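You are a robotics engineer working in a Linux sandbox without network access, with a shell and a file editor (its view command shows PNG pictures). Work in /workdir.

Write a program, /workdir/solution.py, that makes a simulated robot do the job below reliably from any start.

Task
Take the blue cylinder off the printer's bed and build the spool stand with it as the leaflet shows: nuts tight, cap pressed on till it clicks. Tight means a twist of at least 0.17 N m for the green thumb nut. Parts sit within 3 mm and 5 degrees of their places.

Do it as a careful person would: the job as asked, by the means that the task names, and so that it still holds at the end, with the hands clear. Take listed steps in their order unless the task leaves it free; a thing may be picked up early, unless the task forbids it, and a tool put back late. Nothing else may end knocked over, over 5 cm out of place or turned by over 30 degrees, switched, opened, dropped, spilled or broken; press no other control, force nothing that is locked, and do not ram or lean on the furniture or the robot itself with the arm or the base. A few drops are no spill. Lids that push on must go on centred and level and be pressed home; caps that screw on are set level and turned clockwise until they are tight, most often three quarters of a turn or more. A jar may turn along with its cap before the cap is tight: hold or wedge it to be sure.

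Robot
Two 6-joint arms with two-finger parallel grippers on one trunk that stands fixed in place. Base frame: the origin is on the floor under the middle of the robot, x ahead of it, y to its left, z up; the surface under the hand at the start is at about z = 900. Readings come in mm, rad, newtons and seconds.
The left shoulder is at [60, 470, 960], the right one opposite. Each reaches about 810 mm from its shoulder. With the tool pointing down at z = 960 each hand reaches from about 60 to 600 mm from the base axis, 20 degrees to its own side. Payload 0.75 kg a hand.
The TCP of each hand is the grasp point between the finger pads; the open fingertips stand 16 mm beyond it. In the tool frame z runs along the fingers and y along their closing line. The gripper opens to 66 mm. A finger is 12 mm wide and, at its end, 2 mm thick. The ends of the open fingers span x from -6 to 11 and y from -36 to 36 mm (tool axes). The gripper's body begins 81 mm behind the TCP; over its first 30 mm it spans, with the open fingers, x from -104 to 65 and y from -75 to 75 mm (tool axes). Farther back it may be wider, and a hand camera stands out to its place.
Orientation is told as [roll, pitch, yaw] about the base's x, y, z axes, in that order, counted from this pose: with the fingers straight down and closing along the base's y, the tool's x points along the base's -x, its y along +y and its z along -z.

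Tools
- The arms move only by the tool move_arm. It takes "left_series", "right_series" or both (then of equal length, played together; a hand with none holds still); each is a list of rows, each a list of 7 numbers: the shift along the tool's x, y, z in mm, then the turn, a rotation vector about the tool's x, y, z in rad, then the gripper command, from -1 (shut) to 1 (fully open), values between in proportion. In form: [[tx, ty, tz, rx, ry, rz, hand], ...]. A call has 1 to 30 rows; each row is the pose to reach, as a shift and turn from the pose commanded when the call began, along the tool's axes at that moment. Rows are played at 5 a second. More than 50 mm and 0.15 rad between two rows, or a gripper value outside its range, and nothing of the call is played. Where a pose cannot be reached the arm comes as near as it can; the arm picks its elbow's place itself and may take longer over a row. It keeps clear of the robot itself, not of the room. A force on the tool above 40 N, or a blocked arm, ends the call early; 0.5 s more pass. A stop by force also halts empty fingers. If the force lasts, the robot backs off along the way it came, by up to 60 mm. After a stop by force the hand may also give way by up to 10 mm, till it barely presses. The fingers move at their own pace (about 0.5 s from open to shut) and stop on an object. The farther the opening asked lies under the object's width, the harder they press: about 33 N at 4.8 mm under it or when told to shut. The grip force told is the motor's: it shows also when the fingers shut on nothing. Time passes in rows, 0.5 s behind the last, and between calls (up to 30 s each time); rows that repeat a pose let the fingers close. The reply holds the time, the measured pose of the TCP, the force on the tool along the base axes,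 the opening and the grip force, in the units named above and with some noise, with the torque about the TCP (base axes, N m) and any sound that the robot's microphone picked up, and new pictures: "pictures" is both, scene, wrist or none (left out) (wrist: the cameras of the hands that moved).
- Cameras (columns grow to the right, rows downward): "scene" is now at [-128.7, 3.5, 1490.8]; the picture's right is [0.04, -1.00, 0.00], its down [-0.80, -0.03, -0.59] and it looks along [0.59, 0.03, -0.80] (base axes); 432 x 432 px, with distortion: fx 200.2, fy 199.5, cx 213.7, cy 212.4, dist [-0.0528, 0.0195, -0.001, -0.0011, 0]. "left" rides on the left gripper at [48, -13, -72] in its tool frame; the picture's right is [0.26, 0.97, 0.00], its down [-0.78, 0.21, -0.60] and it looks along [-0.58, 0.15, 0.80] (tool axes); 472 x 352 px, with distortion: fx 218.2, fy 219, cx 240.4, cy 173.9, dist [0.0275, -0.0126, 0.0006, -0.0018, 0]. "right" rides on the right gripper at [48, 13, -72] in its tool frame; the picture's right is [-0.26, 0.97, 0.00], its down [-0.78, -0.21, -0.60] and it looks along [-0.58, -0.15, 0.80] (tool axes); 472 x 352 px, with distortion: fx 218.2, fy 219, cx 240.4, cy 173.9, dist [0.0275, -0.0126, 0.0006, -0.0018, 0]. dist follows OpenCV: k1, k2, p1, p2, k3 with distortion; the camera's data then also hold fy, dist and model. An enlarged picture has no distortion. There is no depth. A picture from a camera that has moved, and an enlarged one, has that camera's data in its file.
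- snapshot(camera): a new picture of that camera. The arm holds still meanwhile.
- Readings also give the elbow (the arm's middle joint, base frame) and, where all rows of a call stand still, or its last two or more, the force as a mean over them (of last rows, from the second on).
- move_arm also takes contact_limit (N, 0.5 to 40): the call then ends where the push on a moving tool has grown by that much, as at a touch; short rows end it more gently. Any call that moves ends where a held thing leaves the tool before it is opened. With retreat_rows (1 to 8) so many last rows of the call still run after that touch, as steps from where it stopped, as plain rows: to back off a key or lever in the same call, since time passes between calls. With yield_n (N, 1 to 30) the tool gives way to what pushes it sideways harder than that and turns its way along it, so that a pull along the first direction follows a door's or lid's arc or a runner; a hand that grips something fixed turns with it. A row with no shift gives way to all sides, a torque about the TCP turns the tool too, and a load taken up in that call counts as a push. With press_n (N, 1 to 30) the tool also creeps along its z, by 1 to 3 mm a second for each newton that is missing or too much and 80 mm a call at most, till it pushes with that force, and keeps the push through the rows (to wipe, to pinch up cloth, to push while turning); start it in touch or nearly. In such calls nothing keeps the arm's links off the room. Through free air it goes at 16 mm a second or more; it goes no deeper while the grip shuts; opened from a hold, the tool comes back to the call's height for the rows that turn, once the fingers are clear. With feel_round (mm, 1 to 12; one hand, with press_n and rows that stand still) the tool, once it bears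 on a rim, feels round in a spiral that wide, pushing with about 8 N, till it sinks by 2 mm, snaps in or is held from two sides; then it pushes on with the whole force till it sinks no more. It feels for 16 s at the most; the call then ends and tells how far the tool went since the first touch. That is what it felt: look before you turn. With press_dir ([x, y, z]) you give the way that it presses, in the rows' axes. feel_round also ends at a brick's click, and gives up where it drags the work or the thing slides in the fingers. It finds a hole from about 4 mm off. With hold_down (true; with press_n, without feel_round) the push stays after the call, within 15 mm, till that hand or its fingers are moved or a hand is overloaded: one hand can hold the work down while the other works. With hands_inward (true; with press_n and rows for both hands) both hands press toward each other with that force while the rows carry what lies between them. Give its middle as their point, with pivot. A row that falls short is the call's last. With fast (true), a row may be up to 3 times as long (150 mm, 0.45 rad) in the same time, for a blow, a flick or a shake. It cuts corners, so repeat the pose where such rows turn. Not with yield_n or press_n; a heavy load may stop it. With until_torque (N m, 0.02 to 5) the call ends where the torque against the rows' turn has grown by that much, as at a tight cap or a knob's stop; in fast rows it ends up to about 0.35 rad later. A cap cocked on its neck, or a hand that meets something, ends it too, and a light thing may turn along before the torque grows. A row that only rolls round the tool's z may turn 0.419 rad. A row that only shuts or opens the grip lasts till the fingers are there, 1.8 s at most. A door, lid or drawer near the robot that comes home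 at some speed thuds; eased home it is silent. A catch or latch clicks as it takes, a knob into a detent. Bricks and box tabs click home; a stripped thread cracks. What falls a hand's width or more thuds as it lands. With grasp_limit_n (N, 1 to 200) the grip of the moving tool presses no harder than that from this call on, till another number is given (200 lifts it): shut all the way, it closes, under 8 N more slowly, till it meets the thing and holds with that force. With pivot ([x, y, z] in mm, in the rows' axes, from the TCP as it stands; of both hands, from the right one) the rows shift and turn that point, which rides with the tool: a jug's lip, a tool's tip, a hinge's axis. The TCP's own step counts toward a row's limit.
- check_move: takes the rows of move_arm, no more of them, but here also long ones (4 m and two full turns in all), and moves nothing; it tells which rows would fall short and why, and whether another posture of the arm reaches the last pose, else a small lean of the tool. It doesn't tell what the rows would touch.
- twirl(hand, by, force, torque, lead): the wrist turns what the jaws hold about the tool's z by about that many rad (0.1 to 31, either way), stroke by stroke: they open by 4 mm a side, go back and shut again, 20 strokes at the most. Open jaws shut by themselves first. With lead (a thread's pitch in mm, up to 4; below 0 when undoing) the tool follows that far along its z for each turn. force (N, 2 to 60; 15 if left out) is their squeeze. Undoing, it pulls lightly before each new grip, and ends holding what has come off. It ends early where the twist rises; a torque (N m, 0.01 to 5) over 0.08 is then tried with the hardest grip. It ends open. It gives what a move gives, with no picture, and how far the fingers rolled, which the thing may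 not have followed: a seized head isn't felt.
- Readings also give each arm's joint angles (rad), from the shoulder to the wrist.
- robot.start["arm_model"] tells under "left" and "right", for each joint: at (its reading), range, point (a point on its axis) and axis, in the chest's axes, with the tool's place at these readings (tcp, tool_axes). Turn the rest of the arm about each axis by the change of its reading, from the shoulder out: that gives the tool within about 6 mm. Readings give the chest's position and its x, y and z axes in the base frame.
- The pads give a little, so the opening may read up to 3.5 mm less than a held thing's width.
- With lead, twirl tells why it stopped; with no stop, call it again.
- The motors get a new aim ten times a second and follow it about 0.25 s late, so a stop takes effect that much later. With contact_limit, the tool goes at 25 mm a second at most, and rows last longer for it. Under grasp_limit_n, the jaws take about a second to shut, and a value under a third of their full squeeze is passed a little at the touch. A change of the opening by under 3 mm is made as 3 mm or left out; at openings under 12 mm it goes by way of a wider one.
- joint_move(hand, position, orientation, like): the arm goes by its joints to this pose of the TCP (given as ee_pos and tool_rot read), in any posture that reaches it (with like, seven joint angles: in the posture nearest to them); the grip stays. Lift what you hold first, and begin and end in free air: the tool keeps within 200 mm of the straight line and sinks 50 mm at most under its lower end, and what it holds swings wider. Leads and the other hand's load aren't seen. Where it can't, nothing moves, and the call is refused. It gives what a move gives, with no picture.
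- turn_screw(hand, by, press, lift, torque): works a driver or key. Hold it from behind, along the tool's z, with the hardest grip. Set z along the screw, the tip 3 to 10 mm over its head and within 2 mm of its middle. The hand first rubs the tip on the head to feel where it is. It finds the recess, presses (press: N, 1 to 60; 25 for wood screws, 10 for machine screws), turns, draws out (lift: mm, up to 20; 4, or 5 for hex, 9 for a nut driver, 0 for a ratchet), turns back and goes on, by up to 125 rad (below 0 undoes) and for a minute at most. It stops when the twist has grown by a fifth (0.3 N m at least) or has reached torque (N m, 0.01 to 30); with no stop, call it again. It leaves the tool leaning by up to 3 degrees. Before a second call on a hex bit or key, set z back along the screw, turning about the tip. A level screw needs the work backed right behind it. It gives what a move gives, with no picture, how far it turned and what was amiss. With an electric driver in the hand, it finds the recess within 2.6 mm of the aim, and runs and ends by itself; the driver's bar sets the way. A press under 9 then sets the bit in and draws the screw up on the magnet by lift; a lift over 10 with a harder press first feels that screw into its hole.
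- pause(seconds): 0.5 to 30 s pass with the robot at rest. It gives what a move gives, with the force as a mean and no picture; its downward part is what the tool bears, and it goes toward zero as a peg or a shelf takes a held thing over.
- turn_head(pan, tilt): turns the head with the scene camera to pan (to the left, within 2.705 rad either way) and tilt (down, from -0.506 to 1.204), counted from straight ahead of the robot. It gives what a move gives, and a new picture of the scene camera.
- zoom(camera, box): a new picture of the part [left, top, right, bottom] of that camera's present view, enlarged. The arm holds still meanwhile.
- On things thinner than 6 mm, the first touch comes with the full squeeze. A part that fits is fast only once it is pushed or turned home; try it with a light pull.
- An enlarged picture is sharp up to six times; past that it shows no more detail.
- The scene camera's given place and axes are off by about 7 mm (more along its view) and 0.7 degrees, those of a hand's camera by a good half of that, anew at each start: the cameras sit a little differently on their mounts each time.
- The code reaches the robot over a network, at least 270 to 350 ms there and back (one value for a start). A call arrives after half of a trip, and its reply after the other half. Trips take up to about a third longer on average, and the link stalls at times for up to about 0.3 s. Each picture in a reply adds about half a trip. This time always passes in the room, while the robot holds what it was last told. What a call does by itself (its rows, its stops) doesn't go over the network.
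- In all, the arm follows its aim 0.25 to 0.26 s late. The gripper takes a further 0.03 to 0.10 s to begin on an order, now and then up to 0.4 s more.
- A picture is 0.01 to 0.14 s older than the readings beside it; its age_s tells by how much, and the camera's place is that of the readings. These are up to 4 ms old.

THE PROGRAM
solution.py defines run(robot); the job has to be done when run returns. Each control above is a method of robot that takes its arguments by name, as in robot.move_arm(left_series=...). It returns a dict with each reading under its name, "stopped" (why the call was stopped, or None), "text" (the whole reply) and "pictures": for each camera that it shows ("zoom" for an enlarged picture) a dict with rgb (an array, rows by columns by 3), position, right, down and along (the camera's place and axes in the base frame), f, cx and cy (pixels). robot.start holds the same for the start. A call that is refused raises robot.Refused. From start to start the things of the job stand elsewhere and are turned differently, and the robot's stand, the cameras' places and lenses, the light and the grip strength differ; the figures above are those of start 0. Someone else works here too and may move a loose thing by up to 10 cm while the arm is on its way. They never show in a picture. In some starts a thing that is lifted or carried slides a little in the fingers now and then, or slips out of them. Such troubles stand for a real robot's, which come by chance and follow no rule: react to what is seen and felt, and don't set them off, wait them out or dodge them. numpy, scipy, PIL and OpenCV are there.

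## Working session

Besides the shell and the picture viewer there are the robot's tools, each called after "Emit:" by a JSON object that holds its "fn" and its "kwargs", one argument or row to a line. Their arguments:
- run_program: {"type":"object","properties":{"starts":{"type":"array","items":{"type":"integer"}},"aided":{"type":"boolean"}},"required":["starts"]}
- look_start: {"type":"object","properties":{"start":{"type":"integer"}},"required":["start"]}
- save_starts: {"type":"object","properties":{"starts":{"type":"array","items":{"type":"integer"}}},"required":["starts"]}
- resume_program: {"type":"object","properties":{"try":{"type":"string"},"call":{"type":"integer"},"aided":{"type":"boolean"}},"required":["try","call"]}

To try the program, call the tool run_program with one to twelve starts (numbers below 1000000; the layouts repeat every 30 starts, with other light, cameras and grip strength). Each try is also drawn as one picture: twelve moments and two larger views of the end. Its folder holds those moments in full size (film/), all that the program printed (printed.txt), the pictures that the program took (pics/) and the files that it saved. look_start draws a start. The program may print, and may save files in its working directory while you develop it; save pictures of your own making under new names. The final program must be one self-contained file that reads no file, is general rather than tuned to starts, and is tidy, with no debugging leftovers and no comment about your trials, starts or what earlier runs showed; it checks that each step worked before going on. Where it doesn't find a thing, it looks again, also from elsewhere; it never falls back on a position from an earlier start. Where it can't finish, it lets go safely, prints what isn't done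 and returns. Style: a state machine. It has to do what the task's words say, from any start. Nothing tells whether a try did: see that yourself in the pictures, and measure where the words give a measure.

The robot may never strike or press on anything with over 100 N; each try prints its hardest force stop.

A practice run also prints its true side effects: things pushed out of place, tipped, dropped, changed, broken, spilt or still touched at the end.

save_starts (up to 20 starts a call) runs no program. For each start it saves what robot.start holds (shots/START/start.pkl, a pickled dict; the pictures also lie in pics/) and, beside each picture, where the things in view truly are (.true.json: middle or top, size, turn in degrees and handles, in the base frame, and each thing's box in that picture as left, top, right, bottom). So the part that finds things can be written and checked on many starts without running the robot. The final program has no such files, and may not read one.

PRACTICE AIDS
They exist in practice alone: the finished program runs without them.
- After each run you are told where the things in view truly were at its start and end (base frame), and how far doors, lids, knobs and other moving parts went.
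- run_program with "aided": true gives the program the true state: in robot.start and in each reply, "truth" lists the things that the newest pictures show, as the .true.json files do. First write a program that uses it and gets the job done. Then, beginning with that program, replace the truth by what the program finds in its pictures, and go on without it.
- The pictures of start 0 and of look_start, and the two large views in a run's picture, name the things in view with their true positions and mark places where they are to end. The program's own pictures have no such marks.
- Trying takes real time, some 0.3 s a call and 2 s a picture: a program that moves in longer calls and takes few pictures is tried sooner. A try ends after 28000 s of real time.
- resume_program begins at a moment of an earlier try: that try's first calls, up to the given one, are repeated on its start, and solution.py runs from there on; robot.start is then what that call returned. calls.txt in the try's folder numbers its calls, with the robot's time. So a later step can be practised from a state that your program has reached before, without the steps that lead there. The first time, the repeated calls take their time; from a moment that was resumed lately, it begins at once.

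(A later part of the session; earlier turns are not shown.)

```bash
cd /workdir && cat src/70_job.py
```

```text
# ---------------------------------------------------------------- the job

@dataclass
class Step:
    """One picture of the leaflet. Heights are those of the part's underside over the bench.

    The part comes down from the top, meets the guide at the entry, slides down to where it lands,
    and is turned or pressed from there to its seat.
    """
    words: str
    kind: str
    guide: str
    top: float
    entry: float
    lands: float
    seat: float
    play: float
    x: float = 0.0
    part: str = None
    placed: bool = False
    done: bool = False

    @property
    def rise(self):
        return self.top + ARRIVAL - self.lands


SHAFT_TOP, HOVER, ARRIVAL = PLATE_TOP + CYLINDER_HEIGHT, 5.0, 14.0
NUT_SEAT, NUT_ROOM, THREAD_PITCH = PLATE_TOP + POST_HEIGHT, WIDTH["nut"] + 13, 1.0
TIGHT_TWIST, SLIP_TWIST_PER_NEWTON = 0.17, 0.011
IN_HAND = np.array([0.6, 0.6, 0.6, 0.015, 0.015, 0.015])
SLID = np.array([5, 5, 5, 0.12, 0.12, 0.12])
LANDED = np.array([1.5, 1.5, 3, 0.02, 0.02, 0.02])
HOLDS = [(x, y, PLATE_TOP) for x in (-76, -45, 45, 76) for y in (-42, 42)]
CALIBRATION_LOOKS = ((0, 0.45, 250), (-0.9, 0.6, 170), (0, 0.2, 130), (0.9, 0.6, 170), (0, 0.65, 110))
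SWINGS = (0.35, -0.35, 0.7, -0.7, 1.05, -1.05)
TRIES_PER_STEP = 10


class Job:
    """The state machine: each state is a method that returns the next one."""

    def __init__(self, robot):
        self.rig = Rig(robot)
        self.belief, self.arms, self.scout = self.rig.belief, self.rig.arms, Scout(self.rig)
        self.steps = [
            Step("cylinder in the ring", "cylinder", "base", 72, RING_TOP, PLATE_TOP, PLATE_TOP, 1.0),
            Step("clamp on the studs", "clamp", "base", 138, STUD_TOP, PLATE_TOP, PLATE_TOP, 0.6),
            Step("first nut tight", "nut", "base", 76, STUD_TOP, 52, NUT_SEAT, 0.6, -STUD_X),
            Step("second nut tight", "nut", "base", 76, STUD_TOP, 52, NUT_SEAT, 0.6, STUD_X),
            Step("bearing on the shaft", "bearing", "cylinder", SHAFT_TOP + HOVER, SHAFT_TOP, 64, 64, 1.0),
            Step("platter on the shaft", "platter", "cylinder", SHAFT_TOP + HOVER, SHAFT_TOP, 76, 76, 0.8),
            Step("cap pressed on", "cap", "cylinder", SHAFT_TOP + HOVER, SHAFT_TOP, 137.5, 135.5, 0.8)]
        self.step, self.arm, self.plan, self.heading = self.steps[0], self.arms["right"], None, 0
        self.uncalibrated = list(self.arms.values())
        self.source, self.setbacks = np.eye(4), 0

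    def run(self):
        state = self.survey
        while state:
            try:
                state = state()
            except Setback as setback:
                print(f"{self.step.words}: {setback}")
                self.setbacks += 1
                state = self.recover
            if state and self.setbacks >= TRIES_PER_STEP:
                state = self.finish

    # ---- states

    def survey(self):
        for arm in self.arms.values():
            arm.swing_to_rest()
        self.rig.face_table()
        self.scout.glance(["leaflet", "printer", "base", "platter", "clamp", "bearing", "cap", "nut a", "nut b",
                           "cylinder"])
        return self.choose

    def choose(self):
        """Picks the next step of the leaflet, with the part, arm and grip for it."""
        if self.step.done:
            if self.step is self.steps[-1]:
                return self.finish
            self.step, self.setbacks = next(step for step in self.steps if not step.done), 0
        step, self.rig.whim = self.step, max(self.setbacks - 1, 0)
        if self.missing():
            return self.search
        if self.uncalibrated:
            return self.calibrate
        if self.arm.held:
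            return self.bring
        if step.placed:
            return self.check
        self.plan = min(self.transfer(part, self.belief.pose(part)) for part in self.parts())
        if self.plan.cost == np.inf:
            self.plan = min(self.relay(part) for part in self.parts())
        if self.plan.cost == np.inf:
            self.belief.forget(self.parts()[0])
            raise Setback("no arm can get at the part")
        self.use(self.plan.side)
        return self.take

    def search(self):
        name = self.missing()
        if self.scout.find(name):
            return self.choose
        print(f"The {kind_of(name)} is nowhere to be seen.")
        return self.finish

    def calibrate(self):
        """Looks at the base from several sides, which tells the errors of an arm's joints and camera."""
        arm = self.use(self.uncalibrated[0].side)
        for look in CALIBRATION_LOOKS:
            pose = Room(self.rig, arm.side).vantage(self.belief.place("base"), *look)
            if pose is not None:
                arm.move(arm.solve(pose))
                if not self.belief.see(self.rig.views([arm.camera], ["base"]), "base"):
                    arm.rest()
                    self.see_stand(self.rig.views([SCENE], ["base"]))
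        self.uncalibrated.pop(0)
        return self.choose

    def take(self):
        """Goes at the part with two looks on the way, grips it and lifts it."""
        arm, plan, belief, part = self.arm, self.plan, self.belief, self.plan.part
        planned = plan.tool(belief.pose(part))
        arm.grip = jaw_room(part)
        arm.move(arm.solve(way_in(planned)))
        for distance in (22, 0):
            belief.loosen(part, NUDGED)
            seen = belief.see(self.rig.views([arm.camera], [part], 16), part, 3 * NUDGED) \
                or self.scout.find_nearby(part, [arm.camera, SCENE])
            if not seen or (apart(planned, grasp := plan.tool(belief.pose(part))) > (14, 0.2)).any():
                raise Setback("the part is no longer where it was")
            arm.glide(backed(grasp, distance), push=None if distance else 0)
        arm.settle(grasp, 1.5, 2.5, 2)
        arm.open_to(0)
        self.step.part = arm.held = part
        self.source, self.rig.clicked = belief.pose(part), False
        belief.loosen(part, NUDGED)
        belief.attach(part, arm.side)
        if not self.holds():
            raise Setback("the fingers did not close on the part")
        for pose in way_out(arm.pose):
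            arm.glide(pose)
        belief.loosen(part, 2 * IN_HAND)
        self.see_load(self.rig.views([arm.camera], [part]))
        return self.bring

    def bring(self):
        """Carries the part to the top of its guide."""
        arm, step = self.arm, self.step
        room = Room(self.rig, arm.side, ignore=[arm.held])
        ends = [arm.holding(pose) for pose in headings(arm.side, arm.held, self.seat(step.lands))]
        if self.off_axis() < 25 and self.height() < step.top:
            arm.glide(raised(arm.pose, step.top - self.height()))
        _, self.heading = room.best([(end, raised(end, step.rise)) for end in ends], arm.opening + 8)
        if self.heading is None:
            return self.set_aside
        arm.move(arm.solve(self.carrying(step.top + ARRIVAL)))
        return self.fit

    def fit(self):
        """Lines the part up with its guide, lowers it and lets it go."""
        arm, step = self.arm, self.step
        if step.top > step.entry + HOVER:
            self.line_up(step.top, 2.0)
            arm.glide(self.carrying(step.entry + HOVER + 2))
        self.line_up(step.entry + HOVER, step.play)
        if self.lower() > max(step.entry - 3, step.lands + 6):
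            raise Setback("the part does not go onto its guide")
        self.let_go()
        step.placed = True
        return self.check

    def check(self):
        """Measures whether the part has come to lie where it should."""
        step, belief, part = self.step, self.belief, self.step.part
        views = self.rig.views([SCENE, self.arm.camera], self.stand() + [part])
        if part == "clamp":
            belief.put("cylinder", "base", frame(UP * PLATE_TOP), (0.7, 0.7, 0.2, 0.003, 0.003, 0.003))
        self.see_stand(views)
        left_at = belief.relative(part, "base")[0]
        for guess in (inverse(belief.pose("base")) @ self.seat(step.lands), left_at):
            belief.put(part, "base", guess, LANDED)
            if belief.see(views, part, 2 * LANDED):
                break
        else:
            step.placed = False
            belief.forget(part)
            raise Setback("the part is not on the stand")
        if self.off_axis() > 3.5 or self.height() > step.lands + 3 or tilt_of(belief.pose(part)) > 0.06:
            step.placed = False
            belief.attach(part, None)
            raise Setback("the part has not gone down to its place")
        if step.lands > step.seat:
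            return self.steady if step.kind == "nut" else self.press
        belief.pin(part, step.guide, self.seat(step.seat), (2 * step.play, 2 * step.play, 0.2, 0.003, 0.003))
        step.done = True
        return self.choose

    def steady(self):
        """Brings one hand to the nut, while the other holds the base down so that it cannot turn along."""
        self.plan = plan_stroke(self.rig, self.step.part)
        if self.plan.cost == np.inf:
            raise Setback("no arm has room to turn the nut")
        arm, helper = self.arms[self.plan.side], self.arms[OTHER[self.plan.side]]
        postures = [arm.solve(self.at_nut(turn)) for turn in np.linspace(0, self.plan.sweep, 7)]
        hold = plan_press(self.rig, helper.side, "base", HOLDS, postures=postures)
        if hold.cost < np.inf:
            touch = hold.tool(self.belief.pose("base"))
            helper.grip = 0
            helper.move(helper.solve(raised(touch, 35)))
            helper.glide(raised(touch, 4))
            helper.glide(touch, pace=4, push=12)
        else:
            helper.rest()
        self.arm, arm.grip = arm, NUT_ROOM
        arm.move(arm.solve(backed(self.at_nut(self.plan.sweep / 2), 40)))
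        self.see_nut()
        arm.glide(self.at_nut(self.plan.sweep / 2))
        self.stroke_back()
        return self.spin

    def spin(self):
        """Runs the nut down its stud in long strokes until it is just short of its seat."""
        gap, advance = self.see_nut()[0], self.plan.sweep / (2 * np.pi) * THREAD_PITCH
        while (strokes := int(min(gap - 0.5, 1.9) / advance)) > 0:
            for _ in range(strokes):
                self.stroke(self.plan.sweep, 0)
                self.stroke_back()
            expected, gap = gap - strokes * advance, self.see_nut()[0]
            if gap > expected + 1.2:
                raise Setback("the nut does not run down its stud")
            gap = (gap + expected) / 2
        return self.tighten

    def tighten(self):
        """Turns on in short strokes until the nut's ribs stand still under the slipping pads.

        The twist is read against the same stroke with open jaws. Where the joints' friction hides it,
        a further slipping stroke has to prove it.
        """
        sweep = RIB * (min(int(self.plan.sweep / RIB - 0.4), 3) + 0.5)
        twists, ribs, gaps = [], [], []
        for jaws in [NUT_ROOM] + [0] * 18:
            self.stroke(sweep, jaws)
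            twists.append(self.twist())
            slip_twist = SLIP_TWIST_PER_NEWTON * self.arm.reading("gripper_force")
            self.stroke_back()
            for series, value in zip((gaps, ribs), self.see_nut()):
                series.append(value)
            still = len(list(itertools.takewhile(lambda turn: abs(wrapped(turn, RIB)) < RIB / 6, np.diff(ribs[::-1]))))
            twist = max(max(twists[-4:]) - twists[0], slip_twist * (still > 2))
            if still > 1 and twist > TIGHT_TWIST and np.mean(gaps[-3:]) < 1:
                break
        else:
            raise Setback("the nut does not get tight")
        self.step.done = True
        self.stroke_back(self.plan.sweep / 2)
        for arm in self.arms.values():
            if not arm.resting:
                arm.back_off()
        self.scout.clear_view()
        return self.choose

    def press(self):
        """Presses on the cap with the shut fingertips; where it cocks instead of clicking, nearer to its high side."""
        step, belief = self.step, self.belief
        self.plan = min(plan_press(self.rig, side, step.part, [UP * CAP_HEIGHT], [step.part, "cylinder", OTHER[side]])
                        for side in SIDES)
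        if self.plan.cost == np.inf:
            raise Setback("no arm can get at the cap")
        arm = self.use(self.plan.side)
        arm.grip = FULL_OPENING
        arm.move(arm.solve(raised(self.plan.tool(belief.pose(step.part)), 35)))
        self.see_cap()
        touch = self.plan.tool(belief.pose(step.part))
        for _ in range(4):
            arm.glide(raised(touch, 7), jaws=0)
            arm.settle(raised(touch, 6), 1.0)
            self.bear_down(touch)
            if self.rig.clicked:
                break
            arm.glide(raised(touch, 7))
            touch = frame(np.clip(-30 * belief.pose(step.part)[:3, 2], (-3, -3, 0), (3, 3, 0))) @ touch
        arm.glide(raised(touch, 35))
        arm.open_to(FULL_OPENING)
        return self.inspect

    def inspect(self):
        """Measures whether the cap sits home; one that has clicked without going down is taken off again."""
        step, gap = self.step, self.see_cap()
        if not self.rig.clicked:
            raise Setback("the cap has not clicked")
        if gap > 0.7 or tilt_of(self.belief.pose(step.part)) > 0.07:
            step.placed = False
            self.belief.attach(step.part, None)
            raise Setback("the cap does not sit home")
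        step.done = True
        return self.choose

    def set_aside(self):
        """Puts the part down on the bench, if it can be done so that an arm can take it from there to the stand."""
        arm, part = self.arm, self.arm.held
        neatly = ([arm.holding(pose) for pose in headings(arm.side, part, layover)]
                  for layover in self.layovers(part, self.source))
        anyhow = ([arm.grounded(tool_pose(spot, heading_to(arm.side, spot), lean)) for lean in LOW_LEANS]
                  for spot in self.scout.bare_spots(40))
        for ends in itertools.chain(neatly, anyhow):
            cost, best = Room(self.rig, arm.side, [part]).best([(end, raised(end, 35)) for end in ends], jaw_room(part))
            if cost < AWKWARD:
                break
        else:
            raise Setback("there is no place to set the part down")
        arm.move(arm.solve(raised(ends[best], 35)))
        self.see_load(self.rig.views([arm.camera], [part]))
        arm.glide(raised(arm.grounded(ends[best]), -1.5), pace=6, push=0)
        self.let_go()
        self.belief.forget(part)
        self.setbacks += 1
        return self.choose

    def recover(self):
        """After a setback: goes on with a part that is still in the hand or grips it anew, or else clears the hand."""
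        arm = self.arm
        if SCENE not in self.belief.local:
            return self.survey
        if arm.held and self.holds():
            return self.choose if self.setbacks % 3 else self.set_aside
        if arm.held:
            self.step.placed = self.off_axis() < 25
            self.belief.attach(arm.held, None)
            if not self.step.placed:
                self.belief.forget(arm.held)
            arm.held = None
        for arm in (arm, self.arms[OTHER[arm.side]]):
            if not arm.resting:
                arm.open_to(max(arm.opening + 10, arm.grip))
                arm.back_off()
        self.scout.clear_view()
        return self.choose

    def finish(self):
        """Puts down what is still held, takes the hands away and tells what is not done."""
        for action in [self.set_aside] * bool(self.arm.held) + [arm.rest for arm in self.arms.values()]:
            try:
                action()
            except Setback as setback:
                print(f"Clearing up: {setback}")
        undone = [step.words for step in self.steps if not step.done]
        print("Not done: " + ", ".join(undone) if undone else "The spool stand is built.")

    # ---- parts and places

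    def stand(self):
        return ["base"] + [name for name in self.belief.things() if self.belief.parent[name] == "base"]

    def wanted(self):
        """The names of the parts that would do for this step."""
        names = ("nut a", "nut b") if self.step.kind == "nut" else (self.step.kind,)
        return [self.step.part] if self.step.part else [name for name in names if name not in self.stand()]

    def parts(self):
        return [name for name in self.wanted() if name in self.belief.things()]

    def missing(self):
        needed = ["base"] + ["printer"] * (self.step.kind == "cylinder") + self.wanted()[:1] * (not self.parts())
        return next((name for name in needed if name not in self.belief.things()), None)

    def seat(self, height):
        """The upright pose at this height on the axis of the step's guide."""
        guide = self.belief.pose(self.step.guide)
        place = carry(guide, (self.step.x, 0, TABLE_Z + height - guide[2, 3]))
        return frame(place) @ turned(z=bearing_of(guide[:, 0]))

    def height(self):
        return self.belief.place(self.step.part)[2] - TABLE_Z

    def off_axis(self):
        return length(self.belief.place(self.step.part) - self.seat(self.height())[:3, 3])

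    def transfer(self, part, source):
        return plan_transfer(self.rig, part, source, self.seat(self.step.lands), self.step.rise)

    def relay(self, part):
        """A plan for taking a part that cannot go straight to its seat to a layover on the bench."""
        source = self.belief.pose(part)
        plans = (plan_transfer(self.rig, part, source, layover, 35) for layover in self.layovers(part, source))
        return min(itertools.islice((plan for plan in plans if plan.cost < np.inf), 3), default=Plan())

    def layovers(self, part, source):
        """Poses on the bench, at a part's source or on bare spots, from which an arm can take it to its seat."""
        shape, others = shape_of(part), [name for name in self.belief.things() if name != part]
        spots = [(*carry(source, shape.middle)[:2], TABLE_Z)]
        spots += self.scout.bare_spots(length(shape.skin[:, :2]).max() + 20)
        for tilt, spot in itertools.product((0, ON_SIDE) if ON_SIDE in shape.tilts else (0,), spots):
            for turn in np.arange(8 if tilt else 1 if shape.round else 4) * np.pi / 4:
                pose = frame(spot) @ turned(z=bearing_of(source[:, 0]) + turn) @ shape.lying(tilt)
                if all(self.belief.distance(name, carry(pose, shape.skin)).min() > 5 for name in others) \
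                        and self.transfer(part, pose).cost < np.inf:
                    yield pose

    def see_stand(self, views):
        """Measures the stand anew, and finds it again if it has been pushed."""
        self.belief.loosen("base", NUDGED / 4)
        if not any([self.belief.see(views, name) for name in self.stand()]) \
                and not self.belief.see(views, "base", 3 * NUDGED) and not self.scout.find_nearby("base", [SCENE]):
            raise Setback("the stand is out of sight")

    def see_load(self, views):
        """Whether the views show the part in the hand, which may have slid or swung round between the pads."""
        belief, part = self.belief, self.arm.held
        held = belief.local[part]
        belief.loosen(part, IN_HAND)
        if belief.see(views, part, SLID):
            return True
        for swing in SWINGS + (0,):
            belief.put(part, self.arm.side, frame(5 * UP) @ turned(y=swing) @ frame(-5 * UP) @ held, SLID)
            if belief.see(views, part):
                return True
        return False

    def see_part_and_stand(self):
        views = self.rig.views([self.arm.camera, SCENE], self.stand() + [self.arm.held])
        if not self.see_load(views):
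            raise Setback("the part in the hand cannot be made out")
        self.see_stand(views)

    def see_cap(self):
        """Measures how far the cap stands over its seat."""
        self.belief.loosen("cap", (1.5, 1.5, 2, 0.06, 0.06, 0))
        self.belief.loosen("base", NUDGED / 2)
        views = self.rig.views([self.arm.camera], self.stand())
        if not {name: self.belief.see(views, name) for name in self.stand()}["cap"]:
            raise Setback("the cap cannot be made out")
        return self.height() - self.step.seat

    # ---- handling

    def use(self, side):
        """Makes this arm the working one, with the other out of its way."""
        for arm in self.arms.values():
            if arm.side != side:
                arm.rest()
        self.arm = self.arms[side]
        return self.arm

    def holds(self):
        return -4.5 < self.arm.opening - WIDTH[kind_of(self.arm.held)] < 2

    def carrying(self, height):
        """The pose of the tool that holds the part upright on the axis of its seat."""
        return self.arm.holding(headings(self.arm.side, self.arm.held, self.seat(height))[self.heading])

    def line_up(self, height, play):
        arm = self.arm
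        for _ in range(3):
            self.see_part_and_stand()
            shift, turn = apart(arm.pose, self.carrying(self.height()))
            if shift > 25 or turn > 0.2:
                raise Setback("the part and the stand are far out of line")
            arm.settle(self.carrying(height), play)
            if shift < 3 + play and turn < 0.04:
                break

    def lower(self):
        """Lowers the part in stages, circling under a light push where it catches; gives the height it gets to."""
        arm, step = self.arm, self.step
        first, last = step.entry - 7, step.lands + (2 if step.kind == "cap" else -2)
        stages = [step.entry + HOVER, *np.linspace(first, last, 1 + int(np.ceil((first - last) / 12)))]
        for above, below in zip(stages, stages[1:]):
            goal, through = self.carrying(below), max(below + 4, step.lands + 2.5)
            arm.glide(goal, self.carrying(above), pace=5, push=0)
            for radius in (0.8, 1.6, 2.6):
                if self.height() > through:
                    ring = [frame(shift) @ goal for shift in circle(radius, 0, 10)]
                    arm.follow([arm.solve(pose) for pose in ring + ring[:1] + [goal]], push=0)
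            if self.height() > through:
                arm.glide(self.carrying(self.height()), push=0)
                break
        return self.height()

    def let_go(self):
        arm = self.arm
        self.belief.attach(arm.held, None)
        arm.held = None
        arm.open_to(arm.opening + 13)
        arm.back_off()

    def bear_down(self, touch):
        """Pushes straight down on the cap, harder and harder, until it clicks or cocks."""
        arm, goal = self.arm, touch
        for force in (2, 7, 11, 15, 19, 22):
            arm.glide(goal, pace=4, push=force)
            if self.rig.clicked or arm.reading("ft_force")[2] > 28:
                return
            self.see_cap()
            if tilt_of(self.belief.pose("cap")) > 0.1:
                return
            drift = (arm.pose - touch)[:2, 3]
            goal = frame((*(goal[:2, 3] - 0.6 * drift), arm.pose[2, 3] - 1), touch[:3, :3])

    def at_nut(self, turn):
        return self.plan.tool(self.belief.pose(self.step.part), turn)

    def stroke(self, sweep, jaws):
        """Sets the jaws and swings the hand clockwise about the nut's axis."""
        arm = self.arm
        arm.settle(self.at_nut(0), 2.2, 2.5, 2)
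        turns = np.linspace(0, sweep, 2 + int(sweep / 0.135))[1:]
        arm.follow([arm.solve(self.at_nut(turn)) for turn in turns], push=0 if jaws else 1.5, jaws=jaws)
        if arm.opening < WIDTH["nut"] - 5:
            raise Setback("the fingers have lost the nut")

    def stroke_back(self, to=0.0):
        arm, middle = self.arm, self.plan.sweep / 2
        now = middle + wrapped(bearing_of(self.at_nut(middle)[:, 1]) - bearing_of(arm.pose[:, 1]))
        turns = np.linspace(now, to, 2 + int(abs(now - to) / 0.24))[1:]
        arm.follow([arm.solve(self.at_nut(turn)) for turn in turns], jaws=NUT_ROOM, fast=True)

    def twist(self):
        """The torque on the hand about the nut's axis in N m, with the friction of the joints in it."""
        arm = self.arm
        lever = (arm.pose[:3, 3] - self.belief.place(self.step.part)) / 1000
        return (arm.reading("wrist_torque") + np.cross(lever, arm.reading("ft_force")))[2]

    def see_nut(self):
        """Measures how far the nut still stands over its seat, and how its ribs are turned on the base."""
        belief, nut = self.belief, self.step.part
        belief.loosen("base", NUDGED / 2)
        belief.loosen(nut, (0.1, 0.1, 1, 0.005, 0.005, 0))
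        views = list(filter(None, [self.rig.view(self.arm.camera, carry(belief.pose(nut), circle(45, -20, 8)))]))
        belief.see(views, "base")
        belief.see(views, "clamp")
        if not belief.see(views, nut, LANDED):
            raise Setback("the nut cannot be made out")
        pose = frame(belief.place(nut), belief.pose("base")[:3, :3])
        return self.height() - self.step.seat, rib_angle(views[0], inverse(belief.pose(self.arm.camera)) @ pose)


def run(robot):
    Job(robot).run()
```

```bash
cd /workdir && cat src/50_arm.py src/60_plan.py src/65_scout.py
```

```text
# ---------------------------------------------------------------- driving the robot

JOINT_SIGNS = {"left": np.array([-1, 1, 1, -1, 1, -1]), "right": np.ones(6)}
STIFFNESS = 1000 * np.array([43.0, 265.0, 227.0, 10.4, 37.0, 10.4])
ROWS_PER_CALL = 30
SCENE = "scene camera"
REST = {"left": np.array([-2.0, -0.12, 1.6, 0, 1.66, 0]), "right": np.array([-0.75, -0.25, 1.65, 0, 1.74, 0])}


def motor_lead(q, way):
    """How far each motor must be aimed past its angle against weight and friction, going this way."""
    hand = np.sin(q[1] + q[2] + q[4])
    arm = np.sin(q[1] + ELBOW_CRANK) + 0.65 * np.sin(q[1] + q[2]) + 0.15 * hand
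    sag = np.array([0, -2.5 - 17.5 * arm, -6.5, 9 * np.sin(q[3]) * np.sin(q[4]), -2.7 * hand, 0])
    return (sag + way * np.array([3, 5.5 + 11 * arm, 8, 2.5, 3.4, 3.2])) / 1000


class Arm:
    """Drives one arm along true joint angles, aiming each motor ahead by what sag and friction take."""

    def __init__(self, rig, side):
        self.rig, self.belief, self.side, self.camera = rig, rig.belief, side, side + " camera"
        self.sag_trim, self.friction_trim = np.zeros(6), np.zeros(6)
        self.command, self.adrift = self.read_pose(), False
        self.grip = FULL_OPENING
        self.held = None

    def reading(self, name):
        return np.array(self.rig.reply[f"{self.side}_{name}"], float)

    def read_pose(self):
        return frame(self.reading("ee_pos"), Rotation.from_euler("xyz", self.reading("tool_rot")).as_matrix()) \
            @ turned(y=np.pi)

    def read_joints(self):
        """The joint readings, sharpened by the finer reading of the tool's place."""
        q = np.delete(self.reading("joint angles"), 2) * JOINT_SIGNS[self.side]
        tool = tool_at(self.side, q)
        weights = np.array([10, 10, 10, 2000, 2000, 2000])
        slopes = weights[:, None] * adjoint(inverse(tool)) @ joint_twists(self.side, q)
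        misses = weights * to_twist(inverse(tool) @ self.read_pose())
        return q + np.linalg.solve(slopes.T @ slopes + 2000 ** 2 * np.eye(6), slopes.T @ misses)

    @property
    def joints(self):
        return self.belief.joints(self.side)

    @property
    def pose(self):
        return self.belief.pose(self.side)

    @property
    def opening(self):
        return float(self.reading("opening"))

    def holding(self, pose):
        """The pose of the tool that has its part at this pose, spun so that the jaws close across it."""
        hold = inverse(self.belief.local[self.held])
        spin = np.pi / 2 - bearing_of(hold[:, 1])
        return pose @ turned(z=spin if shape_of(self.held).round else spin - wrapped(spin, np.pi)) @ hold

    def grounded(self, pose):
        """The pose of the tool, lowered or raised until its part or a finger touches the bench."""
        balls = FINGER_BALLS[:, :3] + (0, self.opening / 2, 4)
        part = carry(self.belief.local[self.held], shape_of(self.held).rims)
        return raised(pose, TABLE_Z - carry(pose, np.vstack([part, balls, balls * (1, -1, 1)]))[:, 2].min())

    def solve(self, pose):
        q = joints_for(self.side, pose @ inverse(self.belief.local[self.side]))
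        if q is None:
            raise Setback(f"a pose is out of the {self.side} arm's reach")
        return q

    def aim(self, q, way):
        return q - self.belief.zero[self.side] + motor_lead(q, way) + self.sag_trim + way * self.friction_trim

    def conclude(self, reply, command):
        """Notes what the motors now aim at; after a stop that has to be guessed from where the arm is."""
        why = reply["stopped"] or ("out of reach" in reply["text"] and "a row was out of reach")
        self.command = tool_at(self.side, self.aim(self.joints, 0)) if why else command
        if why:
            for arm in self.rig.arms.values():
                arm.adrift = True
            raise Setback(f"the {self.side} arm: {why}")

    def play(self, poses, **options):
        """Sends commanded poses as rows."""
        for first in range(0, len(poses), ROWS_PER_CALL):
            batch = poses[first:first + ROWS_PER_CALL]
            rows = [[*map(float, to_twist(inverse(self.command) @ pose)), 2 * self.grip / FULL_OPENING - 1]
                    for pose in batch]
            self.conclude(self.rig.call("move_arm", **{self.side + "_series": rows}, **options), batch[-1])

    def open_to(self, opening):
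        self.grip = min(opening, FULL_OPENING)
        self.play([self.command] * 2)

    def follow(self, path, pace=30.0, push=None, jaws=None, **options):
        """Sets the jaws, then goes through joint angles at a pace in mm a row.

        In touch with something it pushes down with so many newtons; in free air it learns from what it misses.
        """
        here, poses = self.joints, [self.command] * (1 if jaws is None else 2)
        self.grip = self.grip if jaws is None else min(jaws, FULL_OPENING)
        for q in path:
            way = np.clip((q - here) / 0.0008, -1, 1)
            here = np.where(abs(way) == 1, q, here)
            load = -(push or 0) * np.r_[UP, np.cross(tool_at(self.side, q)[:3, 3], UP)]
            give = load @ joint_twists(self.side, q) / STIFFNESS
            start, end = poses[-1], tool_at(self.side, self.aim(q, way) + give)
            shift, turn = apart(start, end)
            count = int(max(shift / pace, turn / (0.3 if options.get("fast") else 0.148))) + 1
            poses += [blend(start, end, (k + 1) / count) for k in range(count)]
        self.play(poses[1:] + poses[-1:] * (push is None), **options)
        if push is None and path[-1][2] > 0.9 and not self.adrift:
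            short = 0.15 * np.clip(path[-1] - self.joints, -0.005, 0.005) * (abs(way) == 1)
            self.sag_trim = np.clip(self.sag_trim + short, -0.009, 0.009)
            self.friction_trim = np.clip(self.friction_trim + way * short, -0.006, 0.006)

    def glide(self, goal, start=None, pace=15.0, **options):
        """Moves the tool along a straight line."""
        start = self.pose if start is None else start
        count = int(apart(start, goal)[0] / (0.9 * pace)) + 1
        self.follow([self.solve(blend(start, goal, (k + 1) / count)) for k in range(count)], pace, **options)

    def settle(self, goal, across, upright=2.5, tries=4):
        """Corrects the tool's pose until it is that near to the goal."""
        for _ in range(tries):
            miss = self.pose[:3, 3] - goal[:3, 3]
            if length(miss[:2]) < across and abs(miss[2]) < upright and apart(goal, self.pose)[1] < across / 40:
                break
            self.glide(goal)

    def swing_to_rest(self):
        """Lets the robot go there by its joints, after which the motors' aim is known exactly."""
        aim = self.aim(REST[self.side], 0)
        pose = tool_at(self.side, aim)
        angles = Rotation.from_matrix((pose @ turned(y=np.pi))[:3, :3]).as_euler("xyz")
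        like = np.insert(aim * JOINT_SIGNS[self.side], 2, 0)
        self.conclude(self.rig.call("joint_move", hand=self.side, position=pose[:3, 3].tolist(),
                                    orientation=angles.tolist(), like=like.tolist()), pose)
        self.adrift, self.sag_trim = False, np.zeros(6)

    def path(self, corners):
        """Joint angles from here through these corners; the forearm is rolled level where the wrist is straight."""
        steps = (0.07, 0.07, 0.11, 0.12, 0.12, 0.12)
        path = np.vstack([np.linspace(a, b, 2 + int((abs(b - a) / steps).max()))[1:]
                          for a, b in zip([self.joints] + corners, corners)])
        reads = path[:-1] - self.belief.zero[self.side]
        roll = reads[:, 3] * np.clip((0.4 - abs(reads[:, 4])) / 0.25, 0, 1)
        path[:-1] += np.outer(roll, (0, 0, 0, -1, 0, 1))
        return path

    def move(self, goal):
        """Takes the arm to these joint angles by a way that is clear of all known things."""
        self.follow(Room(self.rig, self.side, load=self.held).route(goal), pace=48)

    @property
    def resting(self):
        return abs(self.joints - REST[self.side]).max() < 0.2

    def rest(self):
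        if self.adrift or not self.resting:
            self.move(REST[self.side])
            self.swing_to_rest()

    def back_off(self):
        poses = (backed(self.pose, distance) for distance in (50, 35, 20))
        self.glide(next((pose for pose in poses if joints_for(self.side, backed(pose, 5)) is not None), self.pose))


class Rig:
    """The robot with its arms and cameras, and the belief that they feed."""

    def __init__(self, robot):
        self.robot, self.reply, self.belief = robot, robot.start, Belief()
        self.arms = {side: Arm(self, side) for side in SIDES}
        self.lenses = {name: View(name, picture) for name, picture in robot.start["pictures"].items()}
        self.clicked, self.whim = False, 0.0
        self.note(robot.start)

    def note(self, reply):
        self.reply = reply
        self.clicked |= bool(re.search("heard:.*(snap|click)", reply.get("text", "")))
        for side, arm in self.arms.items():
            self.belief.arm_moved(side, arm.read_joints())
        return reply

    def call(self, control, **arguments):
        try:
            return self.note(getattr(self.robot, control)(**arguments))
        except self.robot.Refused as refusal:
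            raise Setback(f"{control} was refused: {refusal}") from refusal

    def face_table(self):
        picture = self.call("turn_head", pan=0.0, tilt=0.7)["pictures"]["scene"]
        axes = Rotation.from_matrix(np.transpose([picture[axis] for axis in ("right", "down", "along")]))
        self.belief.put(SCENE, None, frame(picture["position"], axes.as_matrix()), (5, 5, 8, 0.01, 0.01, 0.01))

    def view(self, camera, points, margin=12.0):
        """An enlarged picture of these points, or None if the camera does not face them."""
        lens, to_camera = self.lenses[kind_of(camera)], inverse(self.belief.pose(camera))
        points = carry(to_camera, points)
        if not lens.sees(points).any():
            return None
        pixels = np.vstack([lens.pixels(points + (k, k, 0)) for k in (-margin, margin)]).clip(0, lens.size)
        half = lens.size * np.clip((np.ptp(pixels, axis=0) / lens.size).max(), 1 / 6, 1) / 2
        middle = np.clip((pixels.min(0) + pixels.max(0)) / 2, half, lens.size - half)
        box = [int(round(edge)) for edge in (*(middle - half), *(middle + half))]
        picture = self.robot.zoom(camera=kind_of(camera), box=box)["pictures"]["zoom"]
        balls, wedges = [], []
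        for arm in self.arms.values():
            hand = to_camera @ arm.pose
            for faces in finger_faces(arm.opening):
                normals = faces[:, :3] @ hand[:3, :3].T
                wedges.append(np.c_[normals, faces[:, 3] + normals @ hand[:3, 3]])
            if arm.camera != camera:
                balls.append(body_balls(arm.side, arm.joints, arm.opening)[2 * len(FINGER_BALLS):])
        balls = np.vstack(balls)
        return View(camera, picture, np.c_[carry(to_camera, balls[:, :3]), balls[:, 3] + 5], wedges)

    def views(self, cameras, names, margin=12.0):
        points = np.vstack([carry(self.belief.pose(name), shape_of(name).skin) for name in names])
        return list(filter(None, (self.view(camera, points, margin) for camera in cameras)))


# ---------------------------------------------------------------- planning

LIFT, PULL_IN = np.array([0, -1, 0, 0, 1, 0]), np.array([0, -0.65, 1, 0, -0.35, 0])
SWERVES = sorted(np.arange(-12, 13) * 0.15, key=abs)
LOW_LEANS = (0.4, 0.55, 0.7, 0.8, 0.88)
FINGER_COUNT = 2 * len(FINGER_BALLS)
TIPPED, AWKWARD = 0.2, 25.0
CHANCE = np.random.default_rng(0)


def pinch(height, lean, depth=9.0, x=0.0, skew=0.0):
    """The tool's pose in a part's frame, with the pads touching it so deep beyond the tool's centre."""
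    return tool_pose((x, 0, height), skew, lean) @ frame(-UP * depth)


GRIPS = {
    "cylinder": [pinch(height, lean, 3) for height in (70, 80, 92, 106) for lean in (1.1, 1.3, 1.5, 1.6, 1.7)],
    "clamp": [pinch(23, lean, 6, -STUD_X, skew) for lean in (0.65, 0.78, 0.9, 1.0) for skew in (-0.2, 0, 0.2)],
    "nut": [pinch(12, lean) for lean in LOW_LEANS],
    "bearing": [pinch(12, lean) for lean in LOW_LEANS],
    "platter": [pinch(38, lean, 4) for lean in (0.2, 0.4, 0.55, 0.7, 0.85, 1.0, 1.15)],
    "cap": [pinch(12, lean, 7) for lean in (0.2, 0.4, 0.55, 0.7, 0.8, 0.9)],
}
ALL_ROUND = [sign * lean for lean in (1.0, 1.15, ON_SIDE, 2.0, 2.45) for sign in (-1, 1)]
RIGHTING_GRIPS = {
    "clamp": [pinch(26, lean, 8, -STUD_X, skew) for lean in (-0.3, 0, 0.25, 0.45, 0.6) for skew in (-0.2, 0, 0.2)],
    "nut": [pinch(9 + 4.5 * np.cos(lean), lean) for lean in ALL_ROUND],
    "cap": [pinch(10.5 + 2 * np.cos(lean), lean, 7) for lean in ALL_ROUND],
}
WIDTH = {"cylinder": 30.0, "clamp": 18.4, "nut": 24.6, "bearing": 54.6, "platter": 50.0, "cap": 42.2}


def backed(pose, distance):
    return pose @ frame(-UP * distance)


class Room:
    """What one arm has to keep clear of: the things, and the other arm as it stands or in some postures."""

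    def __init__(self, rig, side, ignore=(), load=None, postures=()):
        belief, other = rig.belief, rig.arms[OTHER[side]]
        self.arm, self.side, self.whim = rig.arms[side], side, rig.whim
        self.things = [(inverse(belief.pose(name)), shape_of(name)) for name in belief.things()
                       if name not in ignore and name != load]
        self.load = carry(belief.local[load], shape_of(load).skin) if load else np.zeros((0, 3))
        postures = postures or [REST[other.side] if other.side in ignore else other.joints]
        self.other = np.vstack([body_balls(other.side, q, FULL_OPENING) for q in postures])

    def gap(self, q, opening):
        """The least distance of the arm and its load from things; the fingers may come near to the table."""
        balls = body_balls(self.side, q, opening)
        heights = balls[:, 2] - balls[:, 3] - TABLE_Z
        gap = min(40, 2 * heights[FINGER_COUNT:].min(), 10 * heights[:FINGER_COUNT].min(),
                  (cdist(balls[:, :3], self.other[:, :3]) - balls[:, 3:] - self.other[:, 3]).min() - 25)
        if len(self.load):
            balls = np.vstack([balls, np.pad(carry(tool_at(self.side, q), self.load), ((0, 0), (0, 1)))])
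        for to_thing, shape in self.things:
            local = carry(to_thing, balls[:, :3])
            near = length(local) < length(shape.skin).max() + balls[:, 3] + gap
            if near.any():
                gap = min(gap, *((solid.distance(local[near]) - balls[near, 3]).min() for solid in shape.bulk))
        return gap

    def cost(self, pose, opening):
        """How awkward a pose of the tool is: near to things, to full stretch or to a straight wrist."""
        q = joints_for(self.side, pose)
        if q is None or (q < JOINT_LOW).any() or (q > JOINT_HIGH).any() or abs(q[4]) < min(0.1 + abs(q[3]), 0.25):
            return np.inf
        gap = self.gap(q, opening)
        if gap < -6:
            return np.inf
        return (max(20 - gap, 0) / 7) ** 2 + (max(1 - q[2], 0) / 0.2) ** 2 + q[3] ** 2 + 0.1 * q[5] ** 2 \
            + 3 * max(0.35 - abs(q[4]), 0)

    def best(self, choices, opening):
        """Of several lists of poses, the cost and the index of the least awkward, give or take a whim."""
        least, best = np.inf, None
        for index, poses in enumerate(choices):
            total = self.whim * CHANCE.random()
            for pose in poses:
                total += self.cost(pose, opening)
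                if total >= least:
                    break
            else:
                if len({joints_for(self.side, pose)[4] > 0 for pose in poses}) == 1:
                    least, best = total, index
        return least, best

    def route(self, end):
        """A path to these joint angles that is lifted, pulled in and bent aside as far as things demand."""
        start, opening = self.arm.joints, max(self.arm.grip, self.arm.opening)
        wanted = min(25, self.gap(start, opening), self.gap(end, opening)) - 1
        least, best = 22, None
        for scatter in np.linspace(0, 0.5, 6):
            for route in self.detours(start, end, scatter):
                path, lack = self.arm.path(route), 0
                way = np.minimum(*(length((path - q) * (450, 450, 300, 150, 150, 80)) for q in (start, end)))
                if all((lack := max(lack, min(25, wanted + 0.15 * gone) - self.gap(q, opening))) < least
                       for q, gone in zip(path, way)):
                    least, best = lack, path
                if least <= 30 * scatter:
                    return best
        if best is None:
            raise Setback(f"the {self.side} arm finds no clear way")
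        return best

    def detours(self, start, end, scatter):
        """Lists of corners by which the joints might go to an end, the shortest first."""
        near = length(tool_at(self.side, start)[:3, 3] - tool_at(self.side, end)[:3, 3]) < 120
        routes, aside = [[end]] if near else [], np.eye(6)[0] * np.sign(end[0] - start[0])
        for height, pull, first, last in itertools.product((1000, 1060, 1120, 1190), (0, 0.5, 1.2), *[(0, 0.25)] * 2):
            corners = [start + first * aside, end - last * aside] + scatter * CHANCE.uniform(-1, 1, (2, 6))
            routes.append([self.lifted(q.clip(JOINT_LOW, JOINT_HIGH), height, pull) for q in corners] + [end])
        return sorted(routes, key=lambda route: length(np.diff([start] + route, axis=0)).sum())

    def vantage(self, place, swerve, lean, distance):
        """A pose from which the hand's camera faces a place, drawn back as far as the reach demands, or None."""
        heading = heading_to(self.side, place)
        pose = backed(tool_pose(place, heading + swerve, lean), distance)
        poses = (frame(-back * turned(z=heading)[:3, 0]) @ pose for back in range(0, 200, 20))
        return next((pose for pose in poses if self.cost(pose, FULL_OPENING) < 2.5), None)

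    def lifted(self, q, height, pull):
        q = q + PULL_IN * np.clip(2.0 - q[2], 0, pull)
        while tool_at(self.side, q)[2, 3] < height and q[1] > -0.9:
            q = np.minimum(q + 0.03 * LIFT, JOINT_HIGH)
        return q


def headings(side, name, pose):
    """The ways in which a part may be taken to be turned about its own axis, for an arm to grip it."""
    place, tipped = frame(pose[:3, 3]), tilt_of(pose) > TIPPED
    if kind_of(name) == "clamp":
        return [(pose if tipped else place @ turned(z=bearing_of(pose[:, 0]))) @ turned(z=turn) for turn in (0, np.pi)]
    if tipped:
        level = bearing_of(-pose[2]) if tilt_of(pose) < np.pi - 2 * TIPPED else 0
        return [pose @ turned(z=level + turn) for turn in np.linspace(0, 2 * np.pi, len(SWERVES))]
    return [place @ turned(z=heading_to(side, pose[:, 3]) + swerve) for swerve in SWERVES]


def grips(part, pose):
    return GRIPS[kind_of(part)] + (RIGHTING_GRIPS.get(kind_of(part), []) if tilt_of(pose) > TIPPED else [])


def jaw_room(part):
    return min(WIDTH[kind_of(part)] + 20, FULL_OPENING)


def way_in(grasp):
    return backed(grasp, 125 if in_printer(grasp) else 65)


def way_out(grasp):
    if not in_printer(grasp):
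        return [raised(grasp, 35)]
    return [raised(grasp, 11), frame(15 * UP - 170 * grasp[:3, 2] * (1, 1, 0)) @ grasp]


def in_printer(grasp):
    return grasp[0, 3] > 600 and grasp[2, 3] > TABLE_Z + BED_HEIGHT


@dataclass(order=True)
class Plan:
    """How an arm goes at a part: with which grip, and from which of the part's headings."""
    cost: float = np.inf
    side: str = field(default=None, compare=False)
    part: str = field(default=None, compare=False)
    grip: np.ndarray = field(default=None, compare=False)
    heading: int = field(default=0, compare=False)
    sweep: float = field(default=0.0, compare=False)
    spot: tuple = field(default=(0, 0, 0), compare=False)

    def tool(self, pose, turn=0.0):
        """The tool's pose with the part at this pose and turned on clockwise by so much."""
        return headings(self.side, self.part, pose @ frame(self.spot))[self.heading] @ turned(z=-turn) @ self.grip


def plan_transfer(rig, part, source, target, rise):
    """The best arm and grip for taking a part from one pose and lowering it from a rise onto another."""
    plans = [Plan()]
    for side in SIDES:
        room = Room(rig, side, ignore=[part, OTHER[side]])
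        for grip in grips(part, source):
            grasps = [pose @ grip for pose in headings(side, part, source)]
            take, heading = room.best([(grasp, way_in(grasp), way_out(grasp)[-1]) for grasp in grasps], jaw_room(part))
            if take < min(plans).cost:
                ends = [pose @ grip for pose in headings(side, part, target)]
                put, _ = room.best([(end, raised(end, rise)) for end in ends], WIDTH[kind_of(part)] + 8)
                plans.append(Plan(take + put, side, part, grip, heading))
    return min(plans)


def plan_stroke(rig, nut):
    """The best arm and grip for turning a nut, with the sweep that it has room for."""
    plans, pose, order = [Plan()], rig.belief.pose(nut), np.argsort(SWERVES)
    for side, lean in itertools.product(SIDES, LOW_LEANS + (0.97, 1.06, 1.15)):
        room, poses, grip = Room(rig, side, [nut, OTHER[side]]), headings(side, nut, pose), pinch(11, lean, x=2)
        costs = [room.cost(poses[k] @ grip, WIDTH["nut"] + 10) for k in order]
        for low, high in itertools.combinations(range(len(order)), 2):
            sweep = SWERVES[order[high]] - SWERVES[order[low]]
            plans.append(Plan(max(costs[low:high + 1]) + 8 / sweep, side, nut, grip, order[high], sweep))
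    return min(plans)


def plan_press(rig, side, part, spots, ignore=(), postures=()):
    """The best way for an arm to press on one of these spots of a part with the edge of its shut fingertips."""
    plans, room = [Plan()], Room(rig, side, ignore, postures=postures)
    for spot, lean in itertools.product(spots, (0.25,) + LOW_LEANS):
        grip = tool_pose((0, 0, 0), 0, lean) @ frame((-6.5, 0, -FINGERTIP))
        poses = [pose @ grip for pose in headings(side, part, rig.belief.pose(part) @ frame(spot))]
        cost, heading = room.best([(raised(pose, 9), raised(pose, 35)) for pose in poses[:13]], 0)
        plans.append(Plan(cost + 2 * lean, side, part, grip, heading, spot=spot))
    return min(plans)


# ---------------------------------------------------------------- finding things

@dataclass
class Area:
    """A region on a level, and the discs (x, y, z, radius) that pictures of it have to take in."""
    region: tuple
    level: float
    tiles: tuple

    @property
    def quarters(self):
        return sorted(((x + i * radius / 2.5, y + j * radius / 2.5, z, radius * 0.62)
                       for x, y, z, radius in self.tiles for i in (-1, 1) for j in (-1, 1)), key=lambda tile: tile[1])


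BENCH = Area(((200, -580), (700, 480)), TABLE_Z, ((430, 280, 920, 215), (430, -50, 900, 215), (430, -380, 900, 215)))
GANTRY = Area(((600, -600), (850, -50)), TABLE_Z, ((700, -350, 1280, 330),))
BED = Area(((620, -600), (920, -50)), TABLE_Z + BED_HEIGHT, ((750, -320, 1060, 250),))
CORNER = Area(((220, 150), (450, 650)), TABLE_Z, (BENCH.tiles[0], (330, 450, 980, 215)))
AREAS = {"leaflet": [CORNER], "printer": [GANTRY], "cylinder": [BED, BENCH]}
NUDGED = np.array([2, 2, 0.05, 0.001, 0.001, 0.03])
SHOVED = np.array([40, 40, 0.05, 0.001, 0.001, 0.15])


class Scout:
    """Finds things: first in wide pictures from the head, then in closer ones, then from the hands."""

    def __init__(self, rig):
        self.rig, self.belief = rig, rig.belief

    def tile(self, camera, tile):
        return self.rig.view(camera, circle(tile[3], 0, 8) + tile[:3])

    def clear_view(self):
        for arm in self.rig.arms.values():
            arm.rest()

    def glance(self, names):
        """Looks for things that stand as they were laid out."""
        views = {}
        for name in names:
            area = AREAS.get(name, [BENCH])[0]
            views.update({tile: self.tile(SCENE, tile) for tile in area.tiles if tile not in views})
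            self.belief.discover([views[tile] for tile in area.tiles], name, area.region, area.level)

    def ever_closer(self, areas):
        """Areas with views of them: the whole from the head, then the quarters, then those from the hands."""
        for area in areas:
            yield area, [self.tile(SCENE, tile) for tile in area.tiles]
        for area in areas:
            yield area, [self.tile(SCENE, tile) for tile in area.quarters]
        for area, tile in ((area, tile) for area in areas for tile in area.quarters):
            arm, other = (self.rig.arms[side] for side in (SIDES if tile[1] > 0 else SIDES[::-1]))
            other.rest()
            pose = Room(self.rig, arm.side).vantage(tile[:3], 0, 0.5 if tile[2] < 1000 else 1.2, 200)
            if pose is not None:
                arm.move(arm.solve(pose))
                yield area, [self.tile(arm.camera, tile)]

    def find(self, name):
        self.clear_view()
        return any(self.spot(name, views, area.region, area.level)
                   for area, views in self.ever_closer(AREAS.get(name, [BENCH])))

    def spot(self, name, views, region, level):
        """Looks for a thing in these views; a part may lie in any way, which a close look then has to confirm."""
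        views, astray = list(filter(None, views)), kind_of(name) in GRIPS
        if not self.belief.discover(views, name, region, level, astray):
            return False
        middle = carry(self.belief.pose(name), shape_of(name).middle)[:2]
        return not astray or self.belief.discover(self.rig.views(sorted({view.camera for view in views}), [name], 25),
                                                  name, (middle - 45, middle + 45), level, astray)

    def find_nearby(self, name, cameras):
        """Looks for a thing that has been pushed away from where it stood."""
        place = self.belief.place(name)
        views = list(filter(None, (self.tile(camera, (*place, 170)) for camera in cameras)))
        if name in self.belief.parent.values():
            self.belief.loosen(name, SHOVED)
            if not self.belief.see(views, "cylinder"):
                return False
            camera = self.belief.pose(views[0].camera)
            self.belief.put(name, None, best_heading(views[0], camera, shape_of(name), self.belief.pose(name)), RESTING)
            return self.belief.see(views, name)
        level = BED.level if in_printer(raised(frame(place), 10)) else BENCH.level
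        return self.spot(name, views, (place[:2] - 125, place[:2] + 125), level)

    def bare_spots(self, radius):
        """Places on the bench with nothing within a radius, those first that both arms reach best."""
        view, to_camera = self.tile(SCENE, (400, 0, TABLE_Z, 290)), inverse(self.belief.pose(SCENE))
        spots = np.array([(x, y, TABLE_Z) for x in range(300, 521, 20) for y in range(-240, 241, 20)])
        disc = np.vstack([circle(ring, 0, int(ring)) for ring in np.arange(radius, 5, -9)])
        pixels = view.pixels(carry(to_camera, spots[:, None] + disc))
        shades = sample(view.channels["grey"], pixels)
        spots = spots[(view.shows(pixels) & (abs(shades / np.median(shades) - 1) < 0.25)).all(1)]
        chosen = []
        for spot in sorted(spots, key=lambda spot: max(length(spot - SHOULDER[side]) for side in SIDES)):
            if all(length(spot - other) > 70 for other in chosen) \
                    and all(self.belief.distance(name, spot) > radius for name in self.belief.things()):
                chosen.append(spot)
        return chosen
```

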